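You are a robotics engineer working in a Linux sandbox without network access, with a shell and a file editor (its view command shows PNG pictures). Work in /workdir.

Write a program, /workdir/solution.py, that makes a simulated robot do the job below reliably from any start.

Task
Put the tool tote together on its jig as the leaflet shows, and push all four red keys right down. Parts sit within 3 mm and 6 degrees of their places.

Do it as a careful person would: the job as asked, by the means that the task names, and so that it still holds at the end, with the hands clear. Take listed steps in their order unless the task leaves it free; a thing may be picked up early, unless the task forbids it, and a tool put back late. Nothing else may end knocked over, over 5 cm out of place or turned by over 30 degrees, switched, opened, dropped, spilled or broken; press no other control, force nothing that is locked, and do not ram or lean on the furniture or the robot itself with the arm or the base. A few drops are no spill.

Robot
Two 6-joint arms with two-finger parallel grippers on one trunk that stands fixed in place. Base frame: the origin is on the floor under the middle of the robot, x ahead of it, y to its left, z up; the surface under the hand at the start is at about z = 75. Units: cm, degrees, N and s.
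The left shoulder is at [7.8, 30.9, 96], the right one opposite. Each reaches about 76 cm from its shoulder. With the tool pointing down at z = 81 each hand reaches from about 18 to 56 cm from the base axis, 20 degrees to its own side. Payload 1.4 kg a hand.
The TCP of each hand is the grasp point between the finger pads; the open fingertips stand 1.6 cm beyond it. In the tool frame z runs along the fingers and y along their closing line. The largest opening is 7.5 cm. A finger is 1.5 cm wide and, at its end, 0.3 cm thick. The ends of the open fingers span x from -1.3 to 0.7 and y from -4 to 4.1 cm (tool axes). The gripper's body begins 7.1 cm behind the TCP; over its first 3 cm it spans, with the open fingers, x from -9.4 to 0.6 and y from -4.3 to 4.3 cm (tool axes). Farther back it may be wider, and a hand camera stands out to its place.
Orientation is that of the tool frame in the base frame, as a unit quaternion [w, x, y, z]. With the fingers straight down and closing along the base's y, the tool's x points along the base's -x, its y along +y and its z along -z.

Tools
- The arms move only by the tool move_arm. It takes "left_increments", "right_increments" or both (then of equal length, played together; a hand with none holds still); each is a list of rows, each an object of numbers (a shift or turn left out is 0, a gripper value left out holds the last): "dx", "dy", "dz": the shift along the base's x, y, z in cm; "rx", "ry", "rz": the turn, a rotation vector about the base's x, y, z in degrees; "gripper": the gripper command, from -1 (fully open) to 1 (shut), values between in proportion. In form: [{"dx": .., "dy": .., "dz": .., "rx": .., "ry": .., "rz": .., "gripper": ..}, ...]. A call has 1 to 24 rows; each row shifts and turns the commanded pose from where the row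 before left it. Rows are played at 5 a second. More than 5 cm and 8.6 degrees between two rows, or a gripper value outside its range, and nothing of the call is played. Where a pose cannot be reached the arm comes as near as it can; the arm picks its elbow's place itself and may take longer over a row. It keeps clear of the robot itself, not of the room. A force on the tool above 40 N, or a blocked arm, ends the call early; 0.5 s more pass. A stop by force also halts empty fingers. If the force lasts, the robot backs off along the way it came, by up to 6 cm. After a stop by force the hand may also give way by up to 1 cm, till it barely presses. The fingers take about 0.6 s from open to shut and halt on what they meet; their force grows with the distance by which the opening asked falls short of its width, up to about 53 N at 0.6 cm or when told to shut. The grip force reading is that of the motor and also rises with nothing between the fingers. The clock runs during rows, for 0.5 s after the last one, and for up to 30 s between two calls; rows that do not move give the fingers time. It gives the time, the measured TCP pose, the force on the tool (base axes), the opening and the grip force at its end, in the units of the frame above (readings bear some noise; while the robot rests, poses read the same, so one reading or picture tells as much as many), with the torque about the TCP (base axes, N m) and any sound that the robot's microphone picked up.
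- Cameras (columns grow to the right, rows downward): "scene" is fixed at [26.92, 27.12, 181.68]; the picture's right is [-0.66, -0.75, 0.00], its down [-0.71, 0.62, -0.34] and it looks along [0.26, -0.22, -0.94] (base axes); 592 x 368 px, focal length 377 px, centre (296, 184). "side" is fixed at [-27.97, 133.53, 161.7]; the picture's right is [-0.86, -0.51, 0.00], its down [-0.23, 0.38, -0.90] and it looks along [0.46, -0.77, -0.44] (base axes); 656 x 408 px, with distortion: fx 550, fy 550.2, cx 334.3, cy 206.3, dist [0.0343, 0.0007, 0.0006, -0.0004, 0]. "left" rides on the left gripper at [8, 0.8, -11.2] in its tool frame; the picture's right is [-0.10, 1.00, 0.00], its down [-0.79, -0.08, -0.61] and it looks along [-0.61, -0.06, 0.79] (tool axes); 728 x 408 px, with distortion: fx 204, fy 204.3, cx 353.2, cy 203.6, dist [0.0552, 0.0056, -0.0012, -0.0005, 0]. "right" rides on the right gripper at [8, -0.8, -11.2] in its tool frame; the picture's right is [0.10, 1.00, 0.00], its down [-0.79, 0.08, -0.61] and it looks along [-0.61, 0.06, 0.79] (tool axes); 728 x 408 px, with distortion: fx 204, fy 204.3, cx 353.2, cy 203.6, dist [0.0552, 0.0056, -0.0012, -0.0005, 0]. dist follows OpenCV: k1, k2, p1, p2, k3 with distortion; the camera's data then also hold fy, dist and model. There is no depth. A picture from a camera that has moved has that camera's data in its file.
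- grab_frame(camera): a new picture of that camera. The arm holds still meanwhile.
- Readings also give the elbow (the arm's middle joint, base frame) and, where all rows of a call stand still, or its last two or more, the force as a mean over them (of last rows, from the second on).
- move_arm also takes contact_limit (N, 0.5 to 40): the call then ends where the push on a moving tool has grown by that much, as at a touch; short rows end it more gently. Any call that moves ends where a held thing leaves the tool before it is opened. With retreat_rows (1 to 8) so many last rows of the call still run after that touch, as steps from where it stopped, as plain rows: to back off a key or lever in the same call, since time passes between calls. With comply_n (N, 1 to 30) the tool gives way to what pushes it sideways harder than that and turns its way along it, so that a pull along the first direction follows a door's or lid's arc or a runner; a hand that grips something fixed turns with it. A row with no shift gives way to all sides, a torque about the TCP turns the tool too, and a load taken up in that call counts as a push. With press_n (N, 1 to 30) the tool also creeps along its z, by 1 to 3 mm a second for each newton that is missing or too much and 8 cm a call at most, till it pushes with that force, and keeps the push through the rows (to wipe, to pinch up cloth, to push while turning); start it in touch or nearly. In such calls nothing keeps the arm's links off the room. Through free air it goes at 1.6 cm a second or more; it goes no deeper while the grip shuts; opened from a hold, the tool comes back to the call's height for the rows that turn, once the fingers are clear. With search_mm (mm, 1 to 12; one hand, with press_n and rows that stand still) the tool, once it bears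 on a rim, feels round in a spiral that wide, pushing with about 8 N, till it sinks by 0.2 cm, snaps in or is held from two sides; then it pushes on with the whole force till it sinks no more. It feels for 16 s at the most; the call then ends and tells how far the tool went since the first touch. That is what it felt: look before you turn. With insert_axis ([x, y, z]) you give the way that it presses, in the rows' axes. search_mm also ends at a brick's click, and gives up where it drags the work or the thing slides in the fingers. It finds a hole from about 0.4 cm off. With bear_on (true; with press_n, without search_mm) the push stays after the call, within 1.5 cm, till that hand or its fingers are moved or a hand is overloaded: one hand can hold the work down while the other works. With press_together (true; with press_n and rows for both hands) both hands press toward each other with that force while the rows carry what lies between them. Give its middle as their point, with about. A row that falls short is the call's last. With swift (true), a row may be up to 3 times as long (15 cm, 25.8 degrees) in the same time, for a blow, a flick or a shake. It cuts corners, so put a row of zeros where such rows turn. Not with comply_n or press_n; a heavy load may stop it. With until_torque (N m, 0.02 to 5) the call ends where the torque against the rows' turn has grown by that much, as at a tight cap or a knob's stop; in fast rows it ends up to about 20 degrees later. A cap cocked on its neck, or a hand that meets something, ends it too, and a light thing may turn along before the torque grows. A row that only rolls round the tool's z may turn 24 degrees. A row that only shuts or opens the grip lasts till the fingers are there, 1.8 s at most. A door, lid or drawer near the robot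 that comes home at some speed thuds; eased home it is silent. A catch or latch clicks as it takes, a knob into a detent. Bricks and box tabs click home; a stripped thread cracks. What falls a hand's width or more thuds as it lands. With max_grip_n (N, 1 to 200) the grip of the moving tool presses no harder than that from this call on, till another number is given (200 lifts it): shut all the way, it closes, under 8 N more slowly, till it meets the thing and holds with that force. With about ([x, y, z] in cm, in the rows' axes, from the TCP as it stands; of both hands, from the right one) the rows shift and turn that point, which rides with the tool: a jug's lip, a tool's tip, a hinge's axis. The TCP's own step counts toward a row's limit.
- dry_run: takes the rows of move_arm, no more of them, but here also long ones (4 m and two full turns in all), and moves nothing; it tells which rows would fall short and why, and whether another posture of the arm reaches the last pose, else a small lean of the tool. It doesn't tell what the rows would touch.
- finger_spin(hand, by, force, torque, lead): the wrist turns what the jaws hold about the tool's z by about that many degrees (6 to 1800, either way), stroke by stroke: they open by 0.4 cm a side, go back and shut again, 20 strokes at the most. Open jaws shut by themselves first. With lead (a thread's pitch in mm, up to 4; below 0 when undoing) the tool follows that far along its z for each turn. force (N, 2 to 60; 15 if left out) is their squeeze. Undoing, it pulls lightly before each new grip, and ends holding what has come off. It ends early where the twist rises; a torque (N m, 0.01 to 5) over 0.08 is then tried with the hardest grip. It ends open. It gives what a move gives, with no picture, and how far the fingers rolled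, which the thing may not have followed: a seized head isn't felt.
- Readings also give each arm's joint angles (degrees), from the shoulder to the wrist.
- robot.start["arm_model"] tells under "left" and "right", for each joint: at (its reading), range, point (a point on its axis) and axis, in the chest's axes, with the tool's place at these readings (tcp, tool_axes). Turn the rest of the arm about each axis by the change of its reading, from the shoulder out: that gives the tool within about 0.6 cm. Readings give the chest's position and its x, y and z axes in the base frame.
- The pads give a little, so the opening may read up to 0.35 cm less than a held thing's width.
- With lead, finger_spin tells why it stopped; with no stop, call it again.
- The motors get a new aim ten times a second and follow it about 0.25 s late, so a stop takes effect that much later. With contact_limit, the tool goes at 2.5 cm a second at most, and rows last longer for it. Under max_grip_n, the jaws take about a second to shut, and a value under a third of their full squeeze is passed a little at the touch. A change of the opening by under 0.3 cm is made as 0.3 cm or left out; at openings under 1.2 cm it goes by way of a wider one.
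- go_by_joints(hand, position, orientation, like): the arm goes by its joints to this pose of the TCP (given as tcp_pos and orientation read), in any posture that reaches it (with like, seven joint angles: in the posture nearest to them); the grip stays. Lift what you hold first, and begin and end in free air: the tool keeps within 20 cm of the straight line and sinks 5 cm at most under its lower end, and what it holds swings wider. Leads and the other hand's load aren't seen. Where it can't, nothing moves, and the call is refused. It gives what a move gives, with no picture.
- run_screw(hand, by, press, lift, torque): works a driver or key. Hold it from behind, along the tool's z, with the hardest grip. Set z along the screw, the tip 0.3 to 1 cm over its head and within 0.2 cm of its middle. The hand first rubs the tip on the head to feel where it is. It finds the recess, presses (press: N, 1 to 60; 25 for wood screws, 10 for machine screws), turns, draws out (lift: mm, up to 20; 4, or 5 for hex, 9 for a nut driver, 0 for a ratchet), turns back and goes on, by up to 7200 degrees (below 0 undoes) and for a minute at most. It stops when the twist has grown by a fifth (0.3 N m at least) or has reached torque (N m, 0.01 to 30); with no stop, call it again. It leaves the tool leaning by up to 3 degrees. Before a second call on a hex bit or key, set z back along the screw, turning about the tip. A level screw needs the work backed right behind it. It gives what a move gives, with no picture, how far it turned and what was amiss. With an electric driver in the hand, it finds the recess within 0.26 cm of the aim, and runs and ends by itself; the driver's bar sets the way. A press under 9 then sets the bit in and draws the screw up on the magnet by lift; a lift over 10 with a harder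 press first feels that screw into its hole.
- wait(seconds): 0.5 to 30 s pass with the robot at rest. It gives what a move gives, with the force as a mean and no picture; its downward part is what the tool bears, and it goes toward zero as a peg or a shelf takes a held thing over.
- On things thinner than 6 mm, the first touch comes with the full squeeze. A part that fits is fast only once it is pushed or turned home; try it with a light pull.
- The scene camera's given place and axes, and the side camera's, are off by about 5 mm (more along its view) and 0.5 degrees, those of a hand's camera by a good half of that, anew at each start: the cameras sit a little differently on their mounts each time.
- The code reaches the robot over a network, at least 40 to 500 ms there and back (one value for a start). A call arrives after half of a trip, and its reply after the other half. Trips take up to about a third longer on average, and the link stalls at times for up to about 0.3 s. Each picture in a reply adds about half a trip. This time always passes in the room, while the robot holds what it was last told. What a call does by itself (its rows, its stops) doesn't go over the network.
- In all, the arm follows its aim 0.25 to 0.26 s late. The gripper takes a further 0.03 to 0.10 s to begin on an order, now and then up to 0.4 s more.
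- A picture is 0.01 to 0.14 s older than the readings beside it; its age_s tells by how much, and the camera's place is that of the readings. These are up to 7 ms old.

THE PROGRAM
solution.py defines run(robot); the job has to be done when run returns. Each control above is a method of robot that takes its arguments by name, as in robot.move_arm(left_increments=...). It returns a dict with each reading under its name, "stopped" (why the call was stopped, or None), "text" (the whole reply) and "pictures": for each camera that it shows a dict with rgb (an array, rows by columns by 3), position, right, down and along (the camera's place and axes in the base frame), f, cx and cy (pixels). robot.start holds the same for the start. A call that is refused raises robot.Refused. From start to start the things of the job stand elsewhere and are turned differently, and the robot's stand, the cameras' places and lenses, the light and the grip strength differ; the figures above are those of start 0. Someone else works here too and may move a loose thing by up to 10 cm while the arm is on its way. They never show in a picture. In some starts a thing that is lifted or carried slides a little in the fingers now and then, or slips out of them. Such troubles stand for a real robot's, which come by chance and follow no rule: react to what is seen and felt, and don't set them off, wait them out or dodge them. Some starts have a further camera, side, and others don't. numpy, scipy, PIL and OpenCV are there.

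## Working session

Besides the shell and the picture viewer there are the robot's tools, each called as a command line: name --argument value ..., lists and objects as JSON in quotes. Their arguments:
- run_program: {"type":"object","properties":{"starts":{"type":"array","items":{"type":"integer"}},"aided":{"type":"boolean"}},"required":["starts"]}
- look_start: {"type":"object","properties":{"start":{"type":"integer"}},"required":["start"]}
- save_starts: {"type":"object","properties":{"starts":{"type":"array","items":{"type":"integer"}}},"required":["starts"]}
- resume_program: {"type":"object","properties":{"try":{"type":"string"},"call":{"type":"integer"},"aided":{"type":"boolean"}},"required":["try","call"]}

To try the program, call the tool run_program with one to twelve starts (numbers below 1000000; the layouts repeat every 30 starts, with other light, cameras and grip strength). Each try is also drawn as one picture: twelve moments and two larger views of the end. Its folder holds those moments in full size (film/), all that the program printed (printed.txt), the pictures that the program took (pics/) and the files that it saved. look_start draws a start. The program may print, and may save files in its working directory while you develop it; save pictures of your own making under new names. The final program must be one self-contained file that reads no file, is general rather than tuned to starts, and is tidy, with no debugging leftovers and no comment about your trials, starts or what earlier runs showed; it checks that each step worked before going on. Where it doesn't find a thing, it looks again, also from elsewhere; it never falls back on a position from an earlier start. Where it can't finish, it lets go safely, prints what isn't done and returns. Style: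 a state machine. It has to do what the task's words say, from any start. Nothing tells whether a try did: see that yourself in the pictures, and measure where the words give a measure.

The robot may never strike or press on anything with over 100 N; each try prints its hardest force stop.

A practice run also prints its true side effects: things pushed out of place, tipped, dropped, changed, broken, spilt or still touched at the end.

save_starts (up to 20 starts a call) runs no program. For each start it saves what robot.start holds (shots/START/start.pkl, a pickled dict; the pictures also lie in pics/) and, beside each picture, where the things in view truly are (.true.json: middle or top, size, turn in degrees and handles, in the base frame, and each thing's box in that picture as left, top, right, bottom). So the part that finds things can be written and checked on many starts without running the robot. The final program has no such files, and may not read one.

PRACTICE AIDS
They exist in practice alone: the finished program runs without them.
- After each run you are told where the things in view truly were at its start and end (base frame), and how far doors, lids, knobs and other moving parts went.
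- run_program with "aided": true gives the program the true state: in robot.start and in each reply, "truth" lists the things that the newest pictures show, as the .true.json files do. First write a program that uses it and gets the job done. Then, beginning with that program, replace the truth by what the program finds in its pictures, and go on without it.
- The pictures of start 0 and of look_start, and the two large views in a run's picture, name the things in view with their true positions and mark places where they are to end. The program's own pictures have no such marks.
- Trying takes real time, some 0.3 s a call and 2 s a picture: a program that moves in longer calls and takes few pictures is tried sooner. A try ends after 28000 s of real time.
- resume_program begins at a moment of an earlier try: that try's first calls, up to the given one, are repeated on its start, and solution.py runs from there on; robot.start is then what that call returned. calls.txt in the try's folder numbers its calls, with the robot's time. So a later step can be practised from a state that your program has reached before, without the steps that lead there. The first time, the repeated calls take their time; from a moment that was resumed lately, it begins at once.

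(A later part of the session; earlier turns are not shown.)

```bash
cd /workdir && ls && wc -l src/* && cat src/40_arm*
```

```text
dev
final_v1.py
final_v2.py
l.sh
pics
r.sh
runs
shots
solution.py
src
src_bak10
src_bak11
src_bak12
src_bak9
start0
v
   202 src/10_geometry.py
   131 src/20_shapes.py
   163 src/30_view.py
   251 src/40_arm.py
   183 src/45_leaflet.py
   284 src/50_world.py
   145 src/55_finder.py
   289 src/60_plan.py
   276 src/70_skills.py
   421 src/80_job.py
  2345 total

# ---------------------------------------------------------------- one arm

OPEN = 7.5
JOINT_AXES = "zyyyxz"
FRICTION_LAG = np.array([0.12, 0.22, 0.22, 0.2, 0.2, 0.2]) * DEG
STIFFNESS = np.array([80, 80, 80, 10, 10, 10]) * 100.0
LIMIT_MARGIN = 4 * DEG
LEAST_BEND = 15 * DEG
EASY_MARGIN = np.array([4, 4, 17, 6, 4, 4]) * DEG
# How the joints turn to draw the wrist straight toward the shoulder.
DRAW_IN = np.array([0, -0.5, 1, -0.5, 0, 0])


class Setback(Exception):
    """A step did not go as planned."""


def eased(count):
    shares = np.arange(1, count + 1) / count
    return shares * shares * (3 - 2 * shares)


def rows_for(frames, pace):
    """Rows needed for a path, at about so many cm (and twice as many degrees) a row."""
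    steps = np.array([apart(b, a) for a, b in zip(frames, frames[1:])])
    effort = np.maximum(np.linalg.norm(steps[:, :3], axis=1), np.linalg.norm(steps[:, 3:], axis=1) / DEG / 2)
    return int(effort.max() * len(steps) / pace) + 1


class Arm:
    """Kinematics, the errors of the readings as far as they are known, and motion."""

    # Base, fingers and camera mount; then per joint its offset, sag, play and passing error.
    DOUBT = np.r_[spread((1.5, 1.5, 0.8), 1.2), spread(0.3, 1.5), spread(0.3, 0.35),
                  np.repeat((1.0, 0.6, 0.08, 0.1), 6) * DEG]

    def __init__(self, robot, name, base, first):
        self.robot, self.name, self.base = robot, name, base
        self.block = np.arange(first, first + len(self.DOUBT))
        self.sign = 1 if name == "left" else -1
        self.other, self.held, self.width = None, None, 0.0
        self.fingers, self.errors = np.eye(4), np.zeros((4, 6))
        self.side, self.bias = np.zeros(6), np.zeros(6)
        self.travelled, self.tint = 0.0, np.zeros(2)
        self.angles = self.measure_links(robot.start)
        self.take(robot.start)
        self.aim = self.angles.copy()
        self.lens = Lens(robot.start["pictures"][name])
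        self.mount = inverse(self.reading) @ self.lens.pose

    def read_pose(self, reply):
        turn = Rotation.from_quat(reply[self.name + "_orientation"], scalar_first=True)
        return pose(turn.as_matrix(), reply[self.name + "_tcp_pos"])

    def measure_links(self, start):
        """Takes the links and limits from the robot's own model, and returns the present joint angles."""
        model, used = start["arm_model"][self.name], [0, 1, 3, 4, 5, 6]
        points = np.array(model["point"])[used] + start["chest position"]
        axes, tool = np.array(model["axis"])[used], self.read_pose(start)
        along = np.linalg.lstsq(np.c_[axes[4], -axes[5]], points[5] - points[4], rcond=None)[0]
        wrist = points[5] + along[1] * axes[5]
        self.wrist = carry(inverse(tool), wrist[None])[0]
        lengths = np.linalg.norm(np.diff([*points[1:4], wrist], axis=0), axis=1)
        self.links = np.array([points[0], (np.hypot(*(points[1] - points[0])[:2]), 0, (points[1] - points[0])[2]),
                               *np.outer(lengths, Z), (0, 0, 0)])
        angles = self.solve(tool)
        senses = np.sign((self.joint_lines(angles)[1] * axes).sum(1))
        room = (np.array(model["range"])[used] - np.array(model["at"])[used, None]) * DEG
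        self.lowest, self.highest = np.sort(angles[:, None] + senses[:, None] * room).T
        self.lowest, self.highest = self.lowest + LIMIT_MARGIN, self.highest - LIMIT_MARGIN
        self.lowest[2] = LEAST_BEND
        return angles

    def chain(self, angles):
        frames = [np.eye(4)]
        for k, (link, axis) in enumerate(zip(self.links, JOINT_AXES)):
            frames.append(frames[-1] @ shift(link) @ spin(axis, angles[..., k]))
        return np.stack(frames[1:], -3)

    def flange(self, angles):
        return self.chain(angles)[..., 5, :, :] @ shift(-self.wrist)

    def joint_lines(self, angles):
        frames = self.chain(angles)
        axes = [frames[..., k, :3, "xyz".index(axis)] for k, axis in enumerate(JOINT_AXES)]
        return frames[..., :3, 3], np.stack(axes, -2)

    def solve(self, tool):
        """Joint angles for tool poses in the base frame; out of reach the elbow is straight."""
        turn = tool[..., :3, :3]
        wrist = tool[..., :3, 3] + turn @ self.wrist - self.links[0]
        upper, fore, hand = self.links[2:5, 2]
        swing = np.arctan2(wrist[..., 1], wrist[..., 0])
        turn = spin("z", -swing)[..., :3, :3] @ turn
        pitch = np.pi - np.arctan2(turn[..., 0, 2], -turn[..., 2, 2])
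        rest = spin("y", -pitch)[..., :3, :3] @ turn
        out = np.hypot(wrist[..., 0], wrist[..., 1]) - hand * np.sin(pitch) - self.links[1, 0]
        up = wrist[..., 2] - hand * np.cos(pitch) - self.links[1, 2]
        bend = np.arccos(np.clip((out ** 2 + up ** 2 - upper ** 2 - fore ** 2) / (2 * upper * fore), -1, 1))
        lift = np.arctan2(out, up) - np.arctan2(fore * np.sin(bend), upper + fore * np.cos(bend))
        return np.stack([swing, lift, bend, pitch - lift - bend, np.arctan2(-rest[..., 1, 2], rest[..., 2, 2]),
                         np.arctan2(-rest[..., 0, 1], rest[..., 0, 0])], -1)

    def error_terms(self, angles, side):
        """What each kind of joint error is multiplied by in this posture."""
        points, axes = self.joint_lines(angles)
        masses = np.concatenate([points[..., 2:5, :], carry(self.flange(angles), np.array([[-3, 0, -9]]))], -2)
        weights = np.array([1.0, 0.9, 0.5, 0.8]) * (np.arange(6)[:, None] < np.array([2, 3, 4, 6]))
        levers = (weights[..., None] * (masses[..., None, :, :] - points[..., None, :])).sum(-2)
        load = (np.cross(Z, levers) * axes).sum(-1) / (1, 50, 50, 10, 10, 10)
        return np.stack(np.broadcast_arrays(1.0, load, -side, 1.0), -2)

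    def error(self, angles, side):
        return (self.error_terms(angles, side) * self.errors).sum(-2)

    def place(self, angles):
        """Where the fingers truly are at these readings."""
        return self.base @ self.flange(angles + self.error(angles, self.side)) @ self.fingers

    def angles_for(self, tool):
        true = self.solve(inverse(self.base) @ tool @ inverse(self.fingers))
        return true - self.error(true - self.error(true, self.side), self.side)

    def room(self, angles):
        """How far the tightest joint stays inside its limits, in degrees."""
        return np.minimum(angles - self.lowest, self.highest - angles).min(-1) / DEG

    def eased_in(self, angles, ends):
        """Postures kept well inside the limits, where the arm is steadier, unless the given ends lie farther out."""
        lowest, highest = np.minimum(self.lowest + EASY_MARGIN, ends.min(0)), np.maximum(self.highest - EASY_MARGIN, ends.max(0))
        return np.clip(angles + np.maximum(lowest[2] - angles[:, 2:3], 0) * DRAW_IN, lowest, highest)

    def refresh(self):
        self.pose = self.place(self.angles)

    @property
    def camera(self):
        return self.pose @ self.mount

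    def link(self, size, camera=False):
        """How the fingers, or the camera, move with each of the unknowns."""
        points, axes = self.joint_lines(self.angles + self.error(self.angles, self.side))
        joints = adjoint(self.base) @ np.c_[np.cross(points, axes), axes].T
        out = np.zeros((6, size))
        out[:, self.block] = np.hstack([np.eye(6), adjoint(self.pose), adjoint(self.camera) * camera,
                                        *(joints * term for term in self.error_terms(self.angles, self.side))])
        return out

    def correct(self, step):
        step = step[self.block].reshape(-1, 6)
        self.base = twist(step[0]) @ self.base
        self.fingers, self.mount = self.fingers @ twist(step[1]), self.mount @ twist(step[2])
        self.errors = self.errors + step[3:]
        self.refresh()

    def take(self, reply):
        self.reading = self.read_pose(reply)
        before, self.angles = self.angles, self.solve(self.reading)
        self.travelled += np.abs(self.angles - before).max()
        self.opening = reply[self.name + "_width"]
        self.force = np.array(reply[self.name + "_force"])
        self.refresh()

    def play(self, rows):
        """Returns why not all the rows were played, if so."""
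        for first in range(0, len(rows), 24):
            reply = self.robot.move_arm(**{self.name + "_increments": rows[first:first + 24]})
            self.take(reply)
            self.other.take(reply)
            if reply["stopped"] or "out of reach" in reply["text"]:
                self.aim = self.angles.copy()
                return reply["stopped"] or "out of reach"
        return None

    def give(self, angles, force, spot):
        """How far the soft joints give when the hand exerts a force at a spot in the tool's frame."""
        points, axes = self.joint_lines(angles)
        levers = carry(self.flange(angles), np.array([spot])) - points
        return np.cross(axes, levers) @ (force @ self.base[:3, :3]) / STIFFNESS

    def rows(self, aims, most=(4.8, 8.4)):
        """The rows that take the command through joint angles, none longer than so many cm and degrees."""
        frames, rows = self.flange(np.vstack([self.aim, aims])), []
        for start, end in zip(frames, frames[1:]):
            step = apart(end, start) / spread(1, 1)
            count = int((np.linalg.norm(step.reshape(2, 3), axis=1) / most).max()) + 1
            rows += [dict(zip(("dx", "dy", "dz", "rx", "ry", "rz"), (step / count).tolist())) for _ in range(count)]
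        return rows

    def follow(self, path, touching=False, opening=None, lead=0.0):
        """Runs through joint angles, one a row, making up for the friction and play of the joints."""
        sides, side = [], self.side
        for step in np.diff([self.angles, *path], axis=0):
            side = np.clip(side + step / (0.12 * DEG), -1, 1)
            sides.append(side)
        if self.held:
            middle = carry(self.held.local, self.held.shape.outline).mean(0)
            lead = lead + self.give(path, KINDS[self.held.name].weight * Z, middle)
        aims = path + lead + self.bias + FRICTION_LAG * sides + self.errors[2] * (sides - self.side)
        rows = self.rows(aims)
        if opening is not None:
            rows[0]["gripper"] = 1 - 2 * opening / OPEN
        self.aim, self.side = aims[-1], side
        reason = self.play(rows)
        if reason and (self.held or "left the tool" not in reason):
            raise Setback(f"the {self.name} arm was stopped: {reason}")
        if reason:
            self.follow(path[np.abs(path - self.angles).sum(1).argmin():], touching, opening)
        elif not touching and np.linalg.norm(self.miss(self.place(path[-1]))[:3]) > 2:
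            self.ease_off()
            raise Setback(f"something holds the {self.name} arm back")
        elif not touching:
            lag = (aims - lead)[-1] - self.angles - FRICTION_LAG * self.side
            self.bias = np.clip(self.bias + 0.6 * np.clip(lag - self.bias, -DEG, DEG), -2 * DEG, 2 * DEG)

    def ease_off(self):
        """Takes the command back to where the arm is, so that it presses on nothing."""
        self.follow(self.angles[None], touching=True)

    def sweep(self, path, pace=2.6, opening=None):
        """Runs smoothly along evenly spaced joint angles."""
        steps = eased(rows_for(self.flange(path), pace)) * (len(path) - 1)
        self.follow(np.transpose([np.interp(steps, range(len(path)), joint) for joint in path.T]), opening=opening)

    def slide(self, goal, pace=1.2, touching=False):
        """Moves the fingers along a straight line."""
        count = rows_for([self.pose, goal], pace)
        path = self.angles_for(between(self.pose, goal, eased(count)))
        if self.room(path[-1]) < -3:
            raise Setback(f"the {self.name} arm cannot reach that far")
        self.follow(path, touching)

    def miss(self, goal, spot=(0, 0, 0)):
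        """How far a spot in the tool's frame is from where the goal would put it, and the turn left."""
        return apart(goal @ shift(spot), self.pose @ shift(spot))

    def settle(self, goal, shifts, turns=0.6, spot=(0, 0, 0), tries=5):
        """Corrects the pose until it is within the tolerances; returns whether it is."""
        for _ in range(tries):
            if (np.abs(self.miss(goal, spot)) < spread(shifts, turns)).all():
                return True
            self.slide(goal)
        return (np.abs(self.miss(goal, spot)) < spread(shifts, turns)).all()

    def parked(self):
        return np.array([45 * self.sign, 0, 78, 92, 0, 25 * self.sign]) * DEG

    def grip(self, opening):
        self.play([{"gripper": max(1 - 2 * opening / OPEN, -1)}])
```

```bash
cd /workdir && cat src/80_job*
```

```text
# ---------------------------------------------------------------- the job

# Setbacks that are borne for one part.
PATIENCE = 10
TOLERANCE, MOST_DRIFT = 0.3, 0.24
SEARCH_SPOTS = np.array([(-5, 28), (-15, 28), (-13, 14), (-3, 41), (-15, 42), (8, 41), (7, 25), (0, 17), (-14, 0),
                         (0, 0), (10, 8), (10, -10), (-12, -16), (2, -20), (-12, -34), (4, -36)])


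def kit():
    """The bottom, the parts that stand in the jig's holders, and the loose ones."""
    end, side, divider, key = end_shape(), side_shape(), divider_shape(), key_shape()
    return [Body("bottom", bottom_shape(), SAME),
            Body("end", end, shift(5, 22.2, 0)), Body("end", end, shift(5, -22.2, 0) @ HALF_TURN),
            Body("side", side, shift(0, -30, 0)), Body("side", side, shift(0, -36, 0) @ HALF_TURN),
            Body("divider", divider, shift(5, 29, 0)), Body("divider", divider, shift(5, 34.5, 0)),
            Body("handle", handle_shape()), *(Body("key", key) for _ in range(4))]


class Job:
    """The state machine: each state is a method that returns the next one."""

    def __init__(self, robot):
        self.robot = robot
        self.world = World([Body(name, shape, shift(*place, 0)) for name, shape, place in jig_shapes()], kit())
        first = 6 * len(self.world.parts)
        left, right = Arm(robot, "left", SAME, first), Arm(robot, "right", SAME, first + len(Arm.DOUBT))
        self.world.arms, left.other, right.other = [left, right], right, left
        self.hands = Handling(self.world)
        self.planner = self.hands.planner
        self.slots = leaflet()
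        self.slot = self.slots[0]
        self.slot.part, self.world.parts[0].slot = self.world.parts[0], self.slot
        self.place, self.inspected, self.views = None, None, []

    @property
    def arm(self):
        return self.world.arms[self.slot.sign < 0]

    @property
    def carrier(self):
        return next((arm for arm in self.world.arms if arm.held), None)

    def nearest_arm(self, spot):
        return self.world.arms[int(spot[1] < -5)]

    def step(self, state):
        try:
            return state()
        except Exception as trouble:
            print(f"{self.slot.label}, {state.__name__}: {trouble}")
            self.slot.setbacks += 1
            if state == self.finish:
                return None
            if state == self.give_up:
                return self.finish
            if self.slot.setbacks > PATIENCE:
                return self.give_up
            return state if state in (self.find_jig, self.survey) else self.recover

    # -------- finding things

    def find_jig(self):
        for arm in self.world.arms:
            arm.sweep(np.linspace(arm.angles, arm.parked(), 5))
        cameras = [name for name in ("scene", "side") if name in self.robot.start["pictures"]]
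        camera = cameras[self.slot.setbacks % len(cameras)]
        base, match = self.world.find_jig(View(self.robot.grab_frame(camera=camera)["pictures"][camera]))
        if match < 0.3:
            raise Setback("the jig is not to be seen")
        for arm in self.world.arms:
            arm.base = base
            arm.refresh()
        for part in self.world.parts[:7]:
            self.world.loosen([part], spread((0.15, 0.06, 0.01), (0.3, 0.1, 0.4)))
        return self.survey

    def survey(self):
        """Looks the board over, which also tells how each arm differs from its readings."""
        left, right = self.world.arms
        for arm, place, heading, lean in ((right, (-9, -26, 19), 0, 10), (right, (-9, -12, 18), 20, 15),
                                          (left, (-9, 15, 19), -15, 12), (left, (-9, 35, 19), 0, 10)):
            self.hands.go(arm, tool_at(place, heading, lean))
            self.world.look(arm, fingers=True)
        self.hands.observe(left)
        for place, heading, lean in (((-4, 26, 19), -50, 14), ((-7, 19, 18), 0, 10)):
            self.hands.go(left, tool_at(place, heading, lean))
            self.hands.observe(left)
        return self.next_slot

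    def next_slot(self):
        empty = [slot for slot in self.slots if slot.part is None]
        if not empty:
            return self.check_tote
        self.slot = empty[0]
        return self.fetch if all(part.known for part in self.world.parts) else self.search

    def search(self):
        """Looks for lost parts all over the board, beginning where they were last."""
        last = next(part for part in self.world.parts if not part.known).pose[:2, 3]
        toward = (Z, Z - 0.4 * X, Z + 0.4 * Y, Z - 0.4 * Y)[self.slot.setbacks % 4]
        for spot in sorted(SEARCH_SPOTS, key=lambda spot: np.linalg.norm(spot - last) * last.any()):
            spots = np.array([(*spot, 1)]) + 4 * np.array([X, Y, -X, -Y, 0 * Z])
            self.hands.look_at(self.nearest_arm(spot), spots, toward, 22)
            if all(part.known for part in self.world.parts):
                break
        return self.fetch

    # -------- fetching a part

    def holds_for(self, slot, stage=0):
        """The holds with which the arm gets best along the way in, from one of its stages on."""
        arm, way = self.world.arms[slot.sign < 0], shift(slot.offsets[stage:]) @ slot.nominal
        merits = [self.planner.merit(arm, way @ hold, 0.0, self.world.parts) for hold in slot.holds]
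        return [hold for hold, merit in zip(slot.holds, merits) if merit > min(max(merits), 0.7) - 0.25]

    def fetch(self):
        slot, arm = self.slot, self.arm
        parts = [part for part in self.world.parts if part.name == slot.kind and part.known and not part.slot]
        if not parts:
            raise Setback(f"no {slot.kind} is to be seen")
        if any(map(slot.has_taken, parts)):
            return self.regrip
        obstacles = self.planner.obstacles(slot, parts[0].shape)
        if obstacles:
            later = next(other for other in self.slots if other.kind == obstacles[0].name and other.part is None)
            plans = [self.planner.relay(obstacles[0], self.world.arms[later.sign < 0], self.holds_for(later))]
        else:
            plans = self.planner.plan(parts, arm, self.holds_for(slot))
        if not any(plans):
            part = (obstacles or parts)[slot.setbacks % len(obstacles or parts)]
            self.hands.inspect(self.nearest_arm(part.pose[:3, 3]), part)
            raise Setback(f"no way to take the {(obstacles or parts)[0].name}")
        grasp, self.place = max(plans, key=lambda plan: plan[0].merit + 0.3 * (plan[0].part is self.inspected))
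        if grasp.part is not self.inspected and (slot.setbacks or grasp.part.name in ("key", "handle")):
            self.hands.inspect(grasp.arm, grasp.part)
            self.inspected = grasp.part
            return self.fetch
        self.inspected = None
        self.hands.take(grasp)
        self.hands.lift(grasp.arm)
        return self.carry_over if self.place is None else self.relay

    def relay(self):
        arm = self.carrier
        part = self.hands.set_down(arm, self.place)
        arm.slide(arm.pose @ shift(-2 * Z), 0.6)
        self.planner.withdraw(arm)
        self.slot.relays += 1
        self.hands.inspect(self.arm, part)
        self.inspected = part
        if self.slot.relays > PATIENCE:
            raise Setback("the part keeps lying badly")
        return self.fetch

    def shift_hold(self):
        """Stands a panel on the board, and moves the loosened fingers along it to a proper hold."""
        arm = self.carrier
        part = self.hands.set_down(arm, self.place)
        grasp = next(iter(self.planner.grasps(arm, part, self.holds_for(self.slot))), None)
        if grasp is None:
            raise Setback(f"no way to take the {part.name} again")
        self.world.relabel(part, grasp.turn)
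        self.hands.seize(arm, part, grasp.hold)
        self.hands.lift(arm)
        self.place = None
        return self.carry_over

    def grasp_in_place(self, slot, part):
        """A way to take a part that is in its slot, if there is one."""
        arm, holds = self.world.arms[slot.sign < 0], self.holds_for(slot, -1)
        if slot.kind == "handle":
            holds = [hold for hold in HANDLE_END_HOLDS if self.planner.merit(arm, slot.goal @ hold, 3.0, [part]) > 0.5]
        return next((grasp for grasp in self.planner.grasps(arm, part, holds) if np.allclose(grasp.turn, SAME)), None)

    def regrip(self):
        """Takes hold again of a part that is partly in."""
        slot = self.slot
        part = next(part for part in self.world.parts if part.name == slot.kind and not part.slot and slot.has_taken(part))
        grasp = self.grasp_in_place(slot, part)
        if grasp is None:
            raise Setback(f"no way to take the {part.name} again")
        self.hands.take(grasp)
        self.place = None
        return self.fitting()

    def carry_over(self):
        self.hands.go(self.arm, self.slot.way[0] @ inverse(self.arm.held.local))
        return self.fitting()

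    # -------- fitting it

    def fitting(self):
        by_its_end = self.slot.kind == "handle" and inverse(self.arm.held.local)[0, 3] > 11
        return self.push_handle if by_its_end else getattr(self, "fit_" + self.slot.kind)

    def post_observer(self, spots, toward, distance, way=None):
        tools = (self.slot.way if way is None else way) @ inverse(self.arm.held.local)
        self.hands.post_observer(self.arm, tools, spots, toward, distance)
        self.hands.watch(self.arm)

    def line_up(self, offset, shifts, turns, spot):
        """Brings the part to the mouth of its slot, unless it is in already."""
        if not self.slot.has_taken(self.arm.held):
            self.hands.bring(self.arm, shift(offset) @ self.slot.goal, shifts, turns, spot)

    def drive(self, depths, spot, stride, wiggle, aside=(0, 0, 0)):
        """Slides the part in, and checks at each depth short of its place that it has got there."""
        hands, arm, slot = self.hands, self.arm, self.slot
        for depth in depths:
            for attempt in range(2):
                most = 3 + slot.has_taken(arm.held) * min(3 * attempt + slot.setbacks, 6)
                hands.insert(arm, slot, aside, spot, depth, stride, most, wiggle)
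                hands.watch(arm)
                if slot.astray(arm.held) > 1:
                    raise Setback(f"the {slot.kind} has missed the way in")
                if hands.offset(arm, slot.goal, spot)[:3] @ slot.inward < depth + 0.15 + 0.3 * attempt:
                    break
            else:
                raise Setback(f"the {slot.kind} does not go in")

    def fit_end(self):
        s, mortise = self.slot.sign, (0, 0, 3.1)
        self.post_observer([(x, 15.2 * s, z) for x in (-4, 0, 4) for z in (4, 9)], (-0.4, -s, 0.7), 20)
        self.line_up((0, 5.6 * s, 0.4), 0.15, 1, mortise)
        self.line_up((0, 5.3 * s, 0.06), (0.08, 0.15, 0.06), 0.7, mortise)
        self.drive((FITS["end"].entry, 2.0, 0.05), mortise, 0.7, sway(0.2 * X, 0.15 * Z), 0.05 * Z)
        return self.release

    def fit_key(self):
        """Once it is in, the key also serves to draw its end of the tote square on the jig."""
        s, level, tip, wiggle = self.slot.sign, self.slot.nominal[2, 3], (0, 0, -2.6), sway(0.15 * X, 0.15 * Y)
        self.post_observer([(-0.6, y * s, level + z) for y in (11.7, 12.7) for z in (0.7, 2, 3.4)], (-1, 0.25 * s, 0.5), 17)
        self.line_up((0, 0.15 * s, 3.2), (0.1, 0.1, 0.15), 1.2, tip)
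        self.drive([FITS["key"].entry], tip, 0.7, wiggle)
        self.hands.insert(self.arm, self.slot, 0 * Z, tip, 0.1, 0.7, 4, wiggle)
        self.hands.watch(self.arm)
        if self.slot.short_by(self.arm.held) < 0.5:
            self.hands.bring(self.arm, shift(self.slot.short_by(self.arm.held) * Z) @ self.slot.nominal, (0.16, 0.13, 0.5), 5)
        return self.release

    def fit_side(self):
        """The side is lowered askew into the open top of one groove, and pushed against that groove's floor.

        That leaves room to swing it into the other one."""
        hands, arm, slot, middle = self.hands, self.arm, self.slot, (0, 0, 0)
        s, wiggle = np.sign(slot.nominal[0, 3]), sway(0.1 * X, 0.15 * Y)
        self.post_observer([(5 * s, y, z) for y in (-10, 9.9) for z in (12.5, 15)], (-1, 0.15, 0.7), 20)
        for y in -s * np.array([0.25, 0.35, 0.18, 0.45]):
            stands_out = max(-s * hands.offset(arm, slot.goal, (x, 0, 0))[0] for x in (-10, 10))
            if slot.has_taken(arm.held) and (stands_out < 0.3 or slot.short_by(arm.held) < 6):
                break
            askew = shift(0.75 * s, 0, 0) @ slot.goal @ spin("z", -3.2 * DEG)
            hands.bring(arm, shift(0, -y, 8.7) @ askew, (0.12, 0.1, 0.25), 0.6)
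            way = [arm.held.pose, shift(0, -y, 7.15) @ askew, shift(0, y, 7.1) @ askew,
                   shift(-0.2 * s, y, 7.1) @ slot.goal, shift(-0.2 * s, y / 2, 6.5) @ slot.goal]
            for start, end in zip(way, way[1:]):
                hands.stroke(arm, start, end, middle, 0 * Z)
        self.drive([5.9], middle, 0.6, wiggle, -0.15 * s * X)
        self.drive((3, 0.12 + self.planner.least_depth(arm, slot)), middle, 0.8, wiggle)
        return self.release

    def fit_divider(self):
        y, middle = self.slot.nominal[1, 3], (0, 0, 0)
        self.post_observer([(x, y, z) for x in (-4.6, 4.6) for z in (9, 11)], (-1, -0.3, 1), 18)
        self.line_up((0, 0, 5.4), (0.08, 0.05, 0.15), 0.5, middle)
        self.drive([FITS["divider"].entry], middle, 0.4, sway(0.1 * X, 0.2 * Y))
        self.drive([0.1 + self.planner.least_depth(self.arm, self.slot)], middle, 0.6, sway(0.1 * X, 0.2 * Y))
        return self.release

    def fit_handle(self):
        """Feeds the handle through the left end, as far as a hold at its middle allows."""
        tip, wiggle = (-15, 0, 0), sway(0.2 * X, 0.2 * Z)
        self.post_observer([(x, y, HANDLE_Z + z) for x, z in ((-1.2, 0), (0, 0.9)) for y in (12, 14, 17)], (-1, 0.3, 0.5), 20)
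        self.line_up((0, 27, 0), (0.1, 0.2, 0.1), 0.7, tip)
        self.drive([FITS["handle"].entry], tip, 0.7, wiggle)
        self.drive((18, 13.2 - inverse(self.arm.held.local @ inverse(CONTACT))[0, 3]), tip, 1.5, wiggle)
        self.hands.let_go(self.arm)
        self.hands.review(self.arm)
        return self.regrip

    def push_handle(self):
        tip, wiggle = (-15, 0, 0), rock((0, END_Y, HANDLE_Z), 0.9 * DEG * X, 0.9 * DEG * Z)
        self.post_observer([(x, y, HANDLE_Z + z) for x, z in ((-1.2, 0), (0, 0.9)) for y in (-9.9, -8, -5)],
                           (-1, 0.3, 0.7), 18, shift(np.outer((12, 0), Y)) @ self.slot.goal)
        if self.slot.short_by(self.arm.held) > 3.7:
            self.drive([5.9], tip, 1.5, wiggle)
            self.hands.bring(self.arm, shift(0, 5.6, 0) @ self.slot.goal, (0.12, 0.3, 0.12), 1.5, tip)
        self.drive((3.5, 0.35), tip, 0.7, wiggle)
        self.hands.bring(self.arm, self.slot.goal, (0.4, 0.08, 0.4), 2)
        return self.release

    def release(self):
        """Lets go; a side or a divider then sinks the rest of its way by itself."""
        slot, part = self.slot, self.arm.held
        short = 0 if slot.kind in ("side", "divider") else max(slot.short_by(part) - 0.1, 0)
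        rest = shift(-short * slot.inward) @ slot.goal
        self.hands.let_go(self.arm)
        self.world.assume(part, rest, FITS[slot.kind].slack, shift(rest[:3, 3]))
        part.slot, slot.part = slot, part
        self.views = self.hands.review(self.arm)
        return self.seat_key if part.name == "key" else self.check_fit

    def seat_key(self):
        """Pushes the key right down with the shut fingertips; beside an end they stay far enough out to clear it."""
        hands, arm, key, s = self.hands, self.arm, self.slot.part, self.slot.sign
        if not self.slot.has_taken(key):
            return self.check_fit
        corner, top = np.array([-0.4, 0, 1.5]), carry(key.pose, np.array([(0, 0, 2.6)]))[0]
        leans = np.array([8, 15, 22, 30, 40])
        outward = 1.15 * np.cos(leans * DEG) - 0.6 if top[2] < END_HEIGHT else np.zeros(len(leans))
        tools = [tool_at(top + out * s * Y, -90 * s, lean, 180) @ shift(-corner) for lean, out in zip(leans, outward)]
        tool = max(tools, key=lambda tool: min(arm.room(arm.angles_for(shift(0, 0, 1.5) @ tool)), 2))
        hands.shut_empty(arm)
        hands.go(arm, shift(0, 0.3 * s, 2.2) @ tool)
        hands.observe(arm)
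        arm.settle(shift(0, 0, 0.5) @ tool, 0.08, 1, corner)
        hands.observe(arm)
        hands.press(arm, tool, corner, -Z, min(12 + 6 * self.slot.setbacks, 30) * np.array([0, 0.2, 0.4, 0.7, 1, 1, 1, 0.6, 0.3, 0]))
        self.world.loosen([key], spread((0.02, 0.02, 0.3), 0.5))
        self.views += hands.review(arm)
        return self.check_fit

    # -------- checking and making good

    def check_fit(self):
        """The part that was let go must show in its place; if it does not, it is looked at from closer by."""
        slot, part = self.slot, self.slot.part
        for toward in (Z - X, Z - X + slot.sign * Y, None):
            if slot.is_met() and any(view.shares.get(part, 0) > 0.42 - 0.03 * slot.setbacks for view in self.views):
                part.guide = None
                return self.next_slot
            if toward is not None:
                self.world.loosen([part], spread(0.15, 1))
                self.views = [self.hands.look_at(self.arm, top_of(part), toward, 14 + 0.3 * np.ptp(top_of(part), axis=0).max())]
        slot.part = part.slot = None
        raise Setback(f"the {slot.label} is not in its place")

    def check_tote(self):
        """Measures the whole tote anew, allowing that it has slid on the jig and that its ends lean.

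        A key of the handle that has come up, or has drifted with the tote, is taken in hand again."""
        world = self.world
        world.loosen(world.parts, spread((0.06, 0.15, 0), (0, 0, 0.5)), SAME)
        world.loosen([slot.part for slot in self.slots[-3:]], spread((0.02, 0.15, 0), 0))
        for slot in self.slots:
            world.loosen([slot.part], spread((0.03, 0.1, 0.05), 0.5))
            if slot.kind == "end":
                world.loosen([slot.part], spread((0, 0.05, 0), (1, 0, 0)), shift(0, slot.sign * END_Y, 3))
        for arm in world.arms:
            spots = np.array(list(itertools.product((-5, 5), np.array([0, 13]) * arm.sign, (6, 15))))
            self.hands.look_at(arm, spots, Z - X + arm.sign * Y, 24)
        for slot in sorted(self.slots[-2:], key=Slot.drift, reverse=True):
            amiss = slot.drift() > MOST_DRIFT or not slot.is_met()
            if amiss and slot.retouches < 2 and self.grasp_in_place(slot, slot.part):
                self.slot, slot.setbacks, slot.retouches = slot, 0, slot.retouches + 1
                slot.part.slot = slot.part = None
                return self.next_slot
        return self.finish

    def recover(self):
        """Goes on from what the hands hold and the cameras show."""
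        hands, slot, arm = self.hands, self.slot, self.carrier
        if arm is None or hands.has_lost(arm):
            for arm in self.world.arms:
                if carry(arm.pose, hand_points(arm.opening))[:, 2].min() < 16:
                    hands.review(arm)
            if slot.part is None or not slot.hosts:
                return self.next_slot
            return self.seat_key if slot.kind == "key" and slot.setbacks < 4 else self.check_fit
        arm.ease_off()
        if hands.observer is None and not slot.has_taken(arm.held):
            hands.post_observer(arm, arm.pose[None], top_of(arm.held), broadside(arm.held, arm.other), 22)
        hands.watch(arm)
        if self.place is None and slot.has_taken(arm.held):
            return self.fitting()
        if self.place is None and slot.setbacks % 4 < 3 and self.holds_well(arm):
            return self.fitting() if slot.is_near(arm.held) else self.carry_over
        if slot.is_near(arm.held):
            hands.move(arm, shift(min(slot.short_by(arm.held) - FITS[slot.kind].entry - 2, 0) * slot.inward) @ arm.held.pose)
        self.place = self.resting_place(arm)
        return self.relay if KINDS[arm.held.name].lifts else self.shift_hold

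    def holds_well(self, arm):
        """Whether the part still sits in the fingers about as it was taken."""
        pads = inverse(arm.held.local) @ CONTACT
        return any(np.abs(apart(pads, hold @ CONTACT) / spread(1.8, 15)).max() < 1 for hold in self.slot.holds)

    def resting_place(self, arm):
        """Where to put a part down as it is held; a little over the board if the fingers stand out below it."""
        part, planner = arm.held, self.planner
        handy = planner.handy_places(part, self.arm, self.holds_for(self.slot)) if part.name == self.slot.kind else []
        tilts, heights = ((0, 48, -48), (0, 0.5, 1.2)) if KINDS[part.name].lifts else ((0,), (0,))
        for height, place in itertools.product(heights, [*handy, *planner.free_places(part, arm.sign)]):
            goal = planner.setting_down(arm, part, inverse(part.local), place, tilts, height)
            if goal is not None:
                return goal
        raise Setback(f"no place to put the {part.name} down")

    def give_up(self):
        arm = self.carrier
        if arm and not self.hands.has_lost(arm) and not self.slot.has_taken(arm.held):
            self.hands.set_down(arm, self.resting_place(arm))
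        return self.finish

    def finish(self):
        if self.carrier:
            self.hands.let_go(self.carrier)
        undone = [slot.label for slot in self.slots[1:] if slot.part is None or not slot.is_met(TOLERANCE)]
        print("Not done: " + ", ".join(undone) if undone else "The tote is together, with all four keys down.")
        for arm in 2 * self.world.arms:
            self.hands.park(arm)
        return None


def run(robot):
    job = Job(robot)
    state = job.find_jig
    while state:
        state = job.step(state)
```

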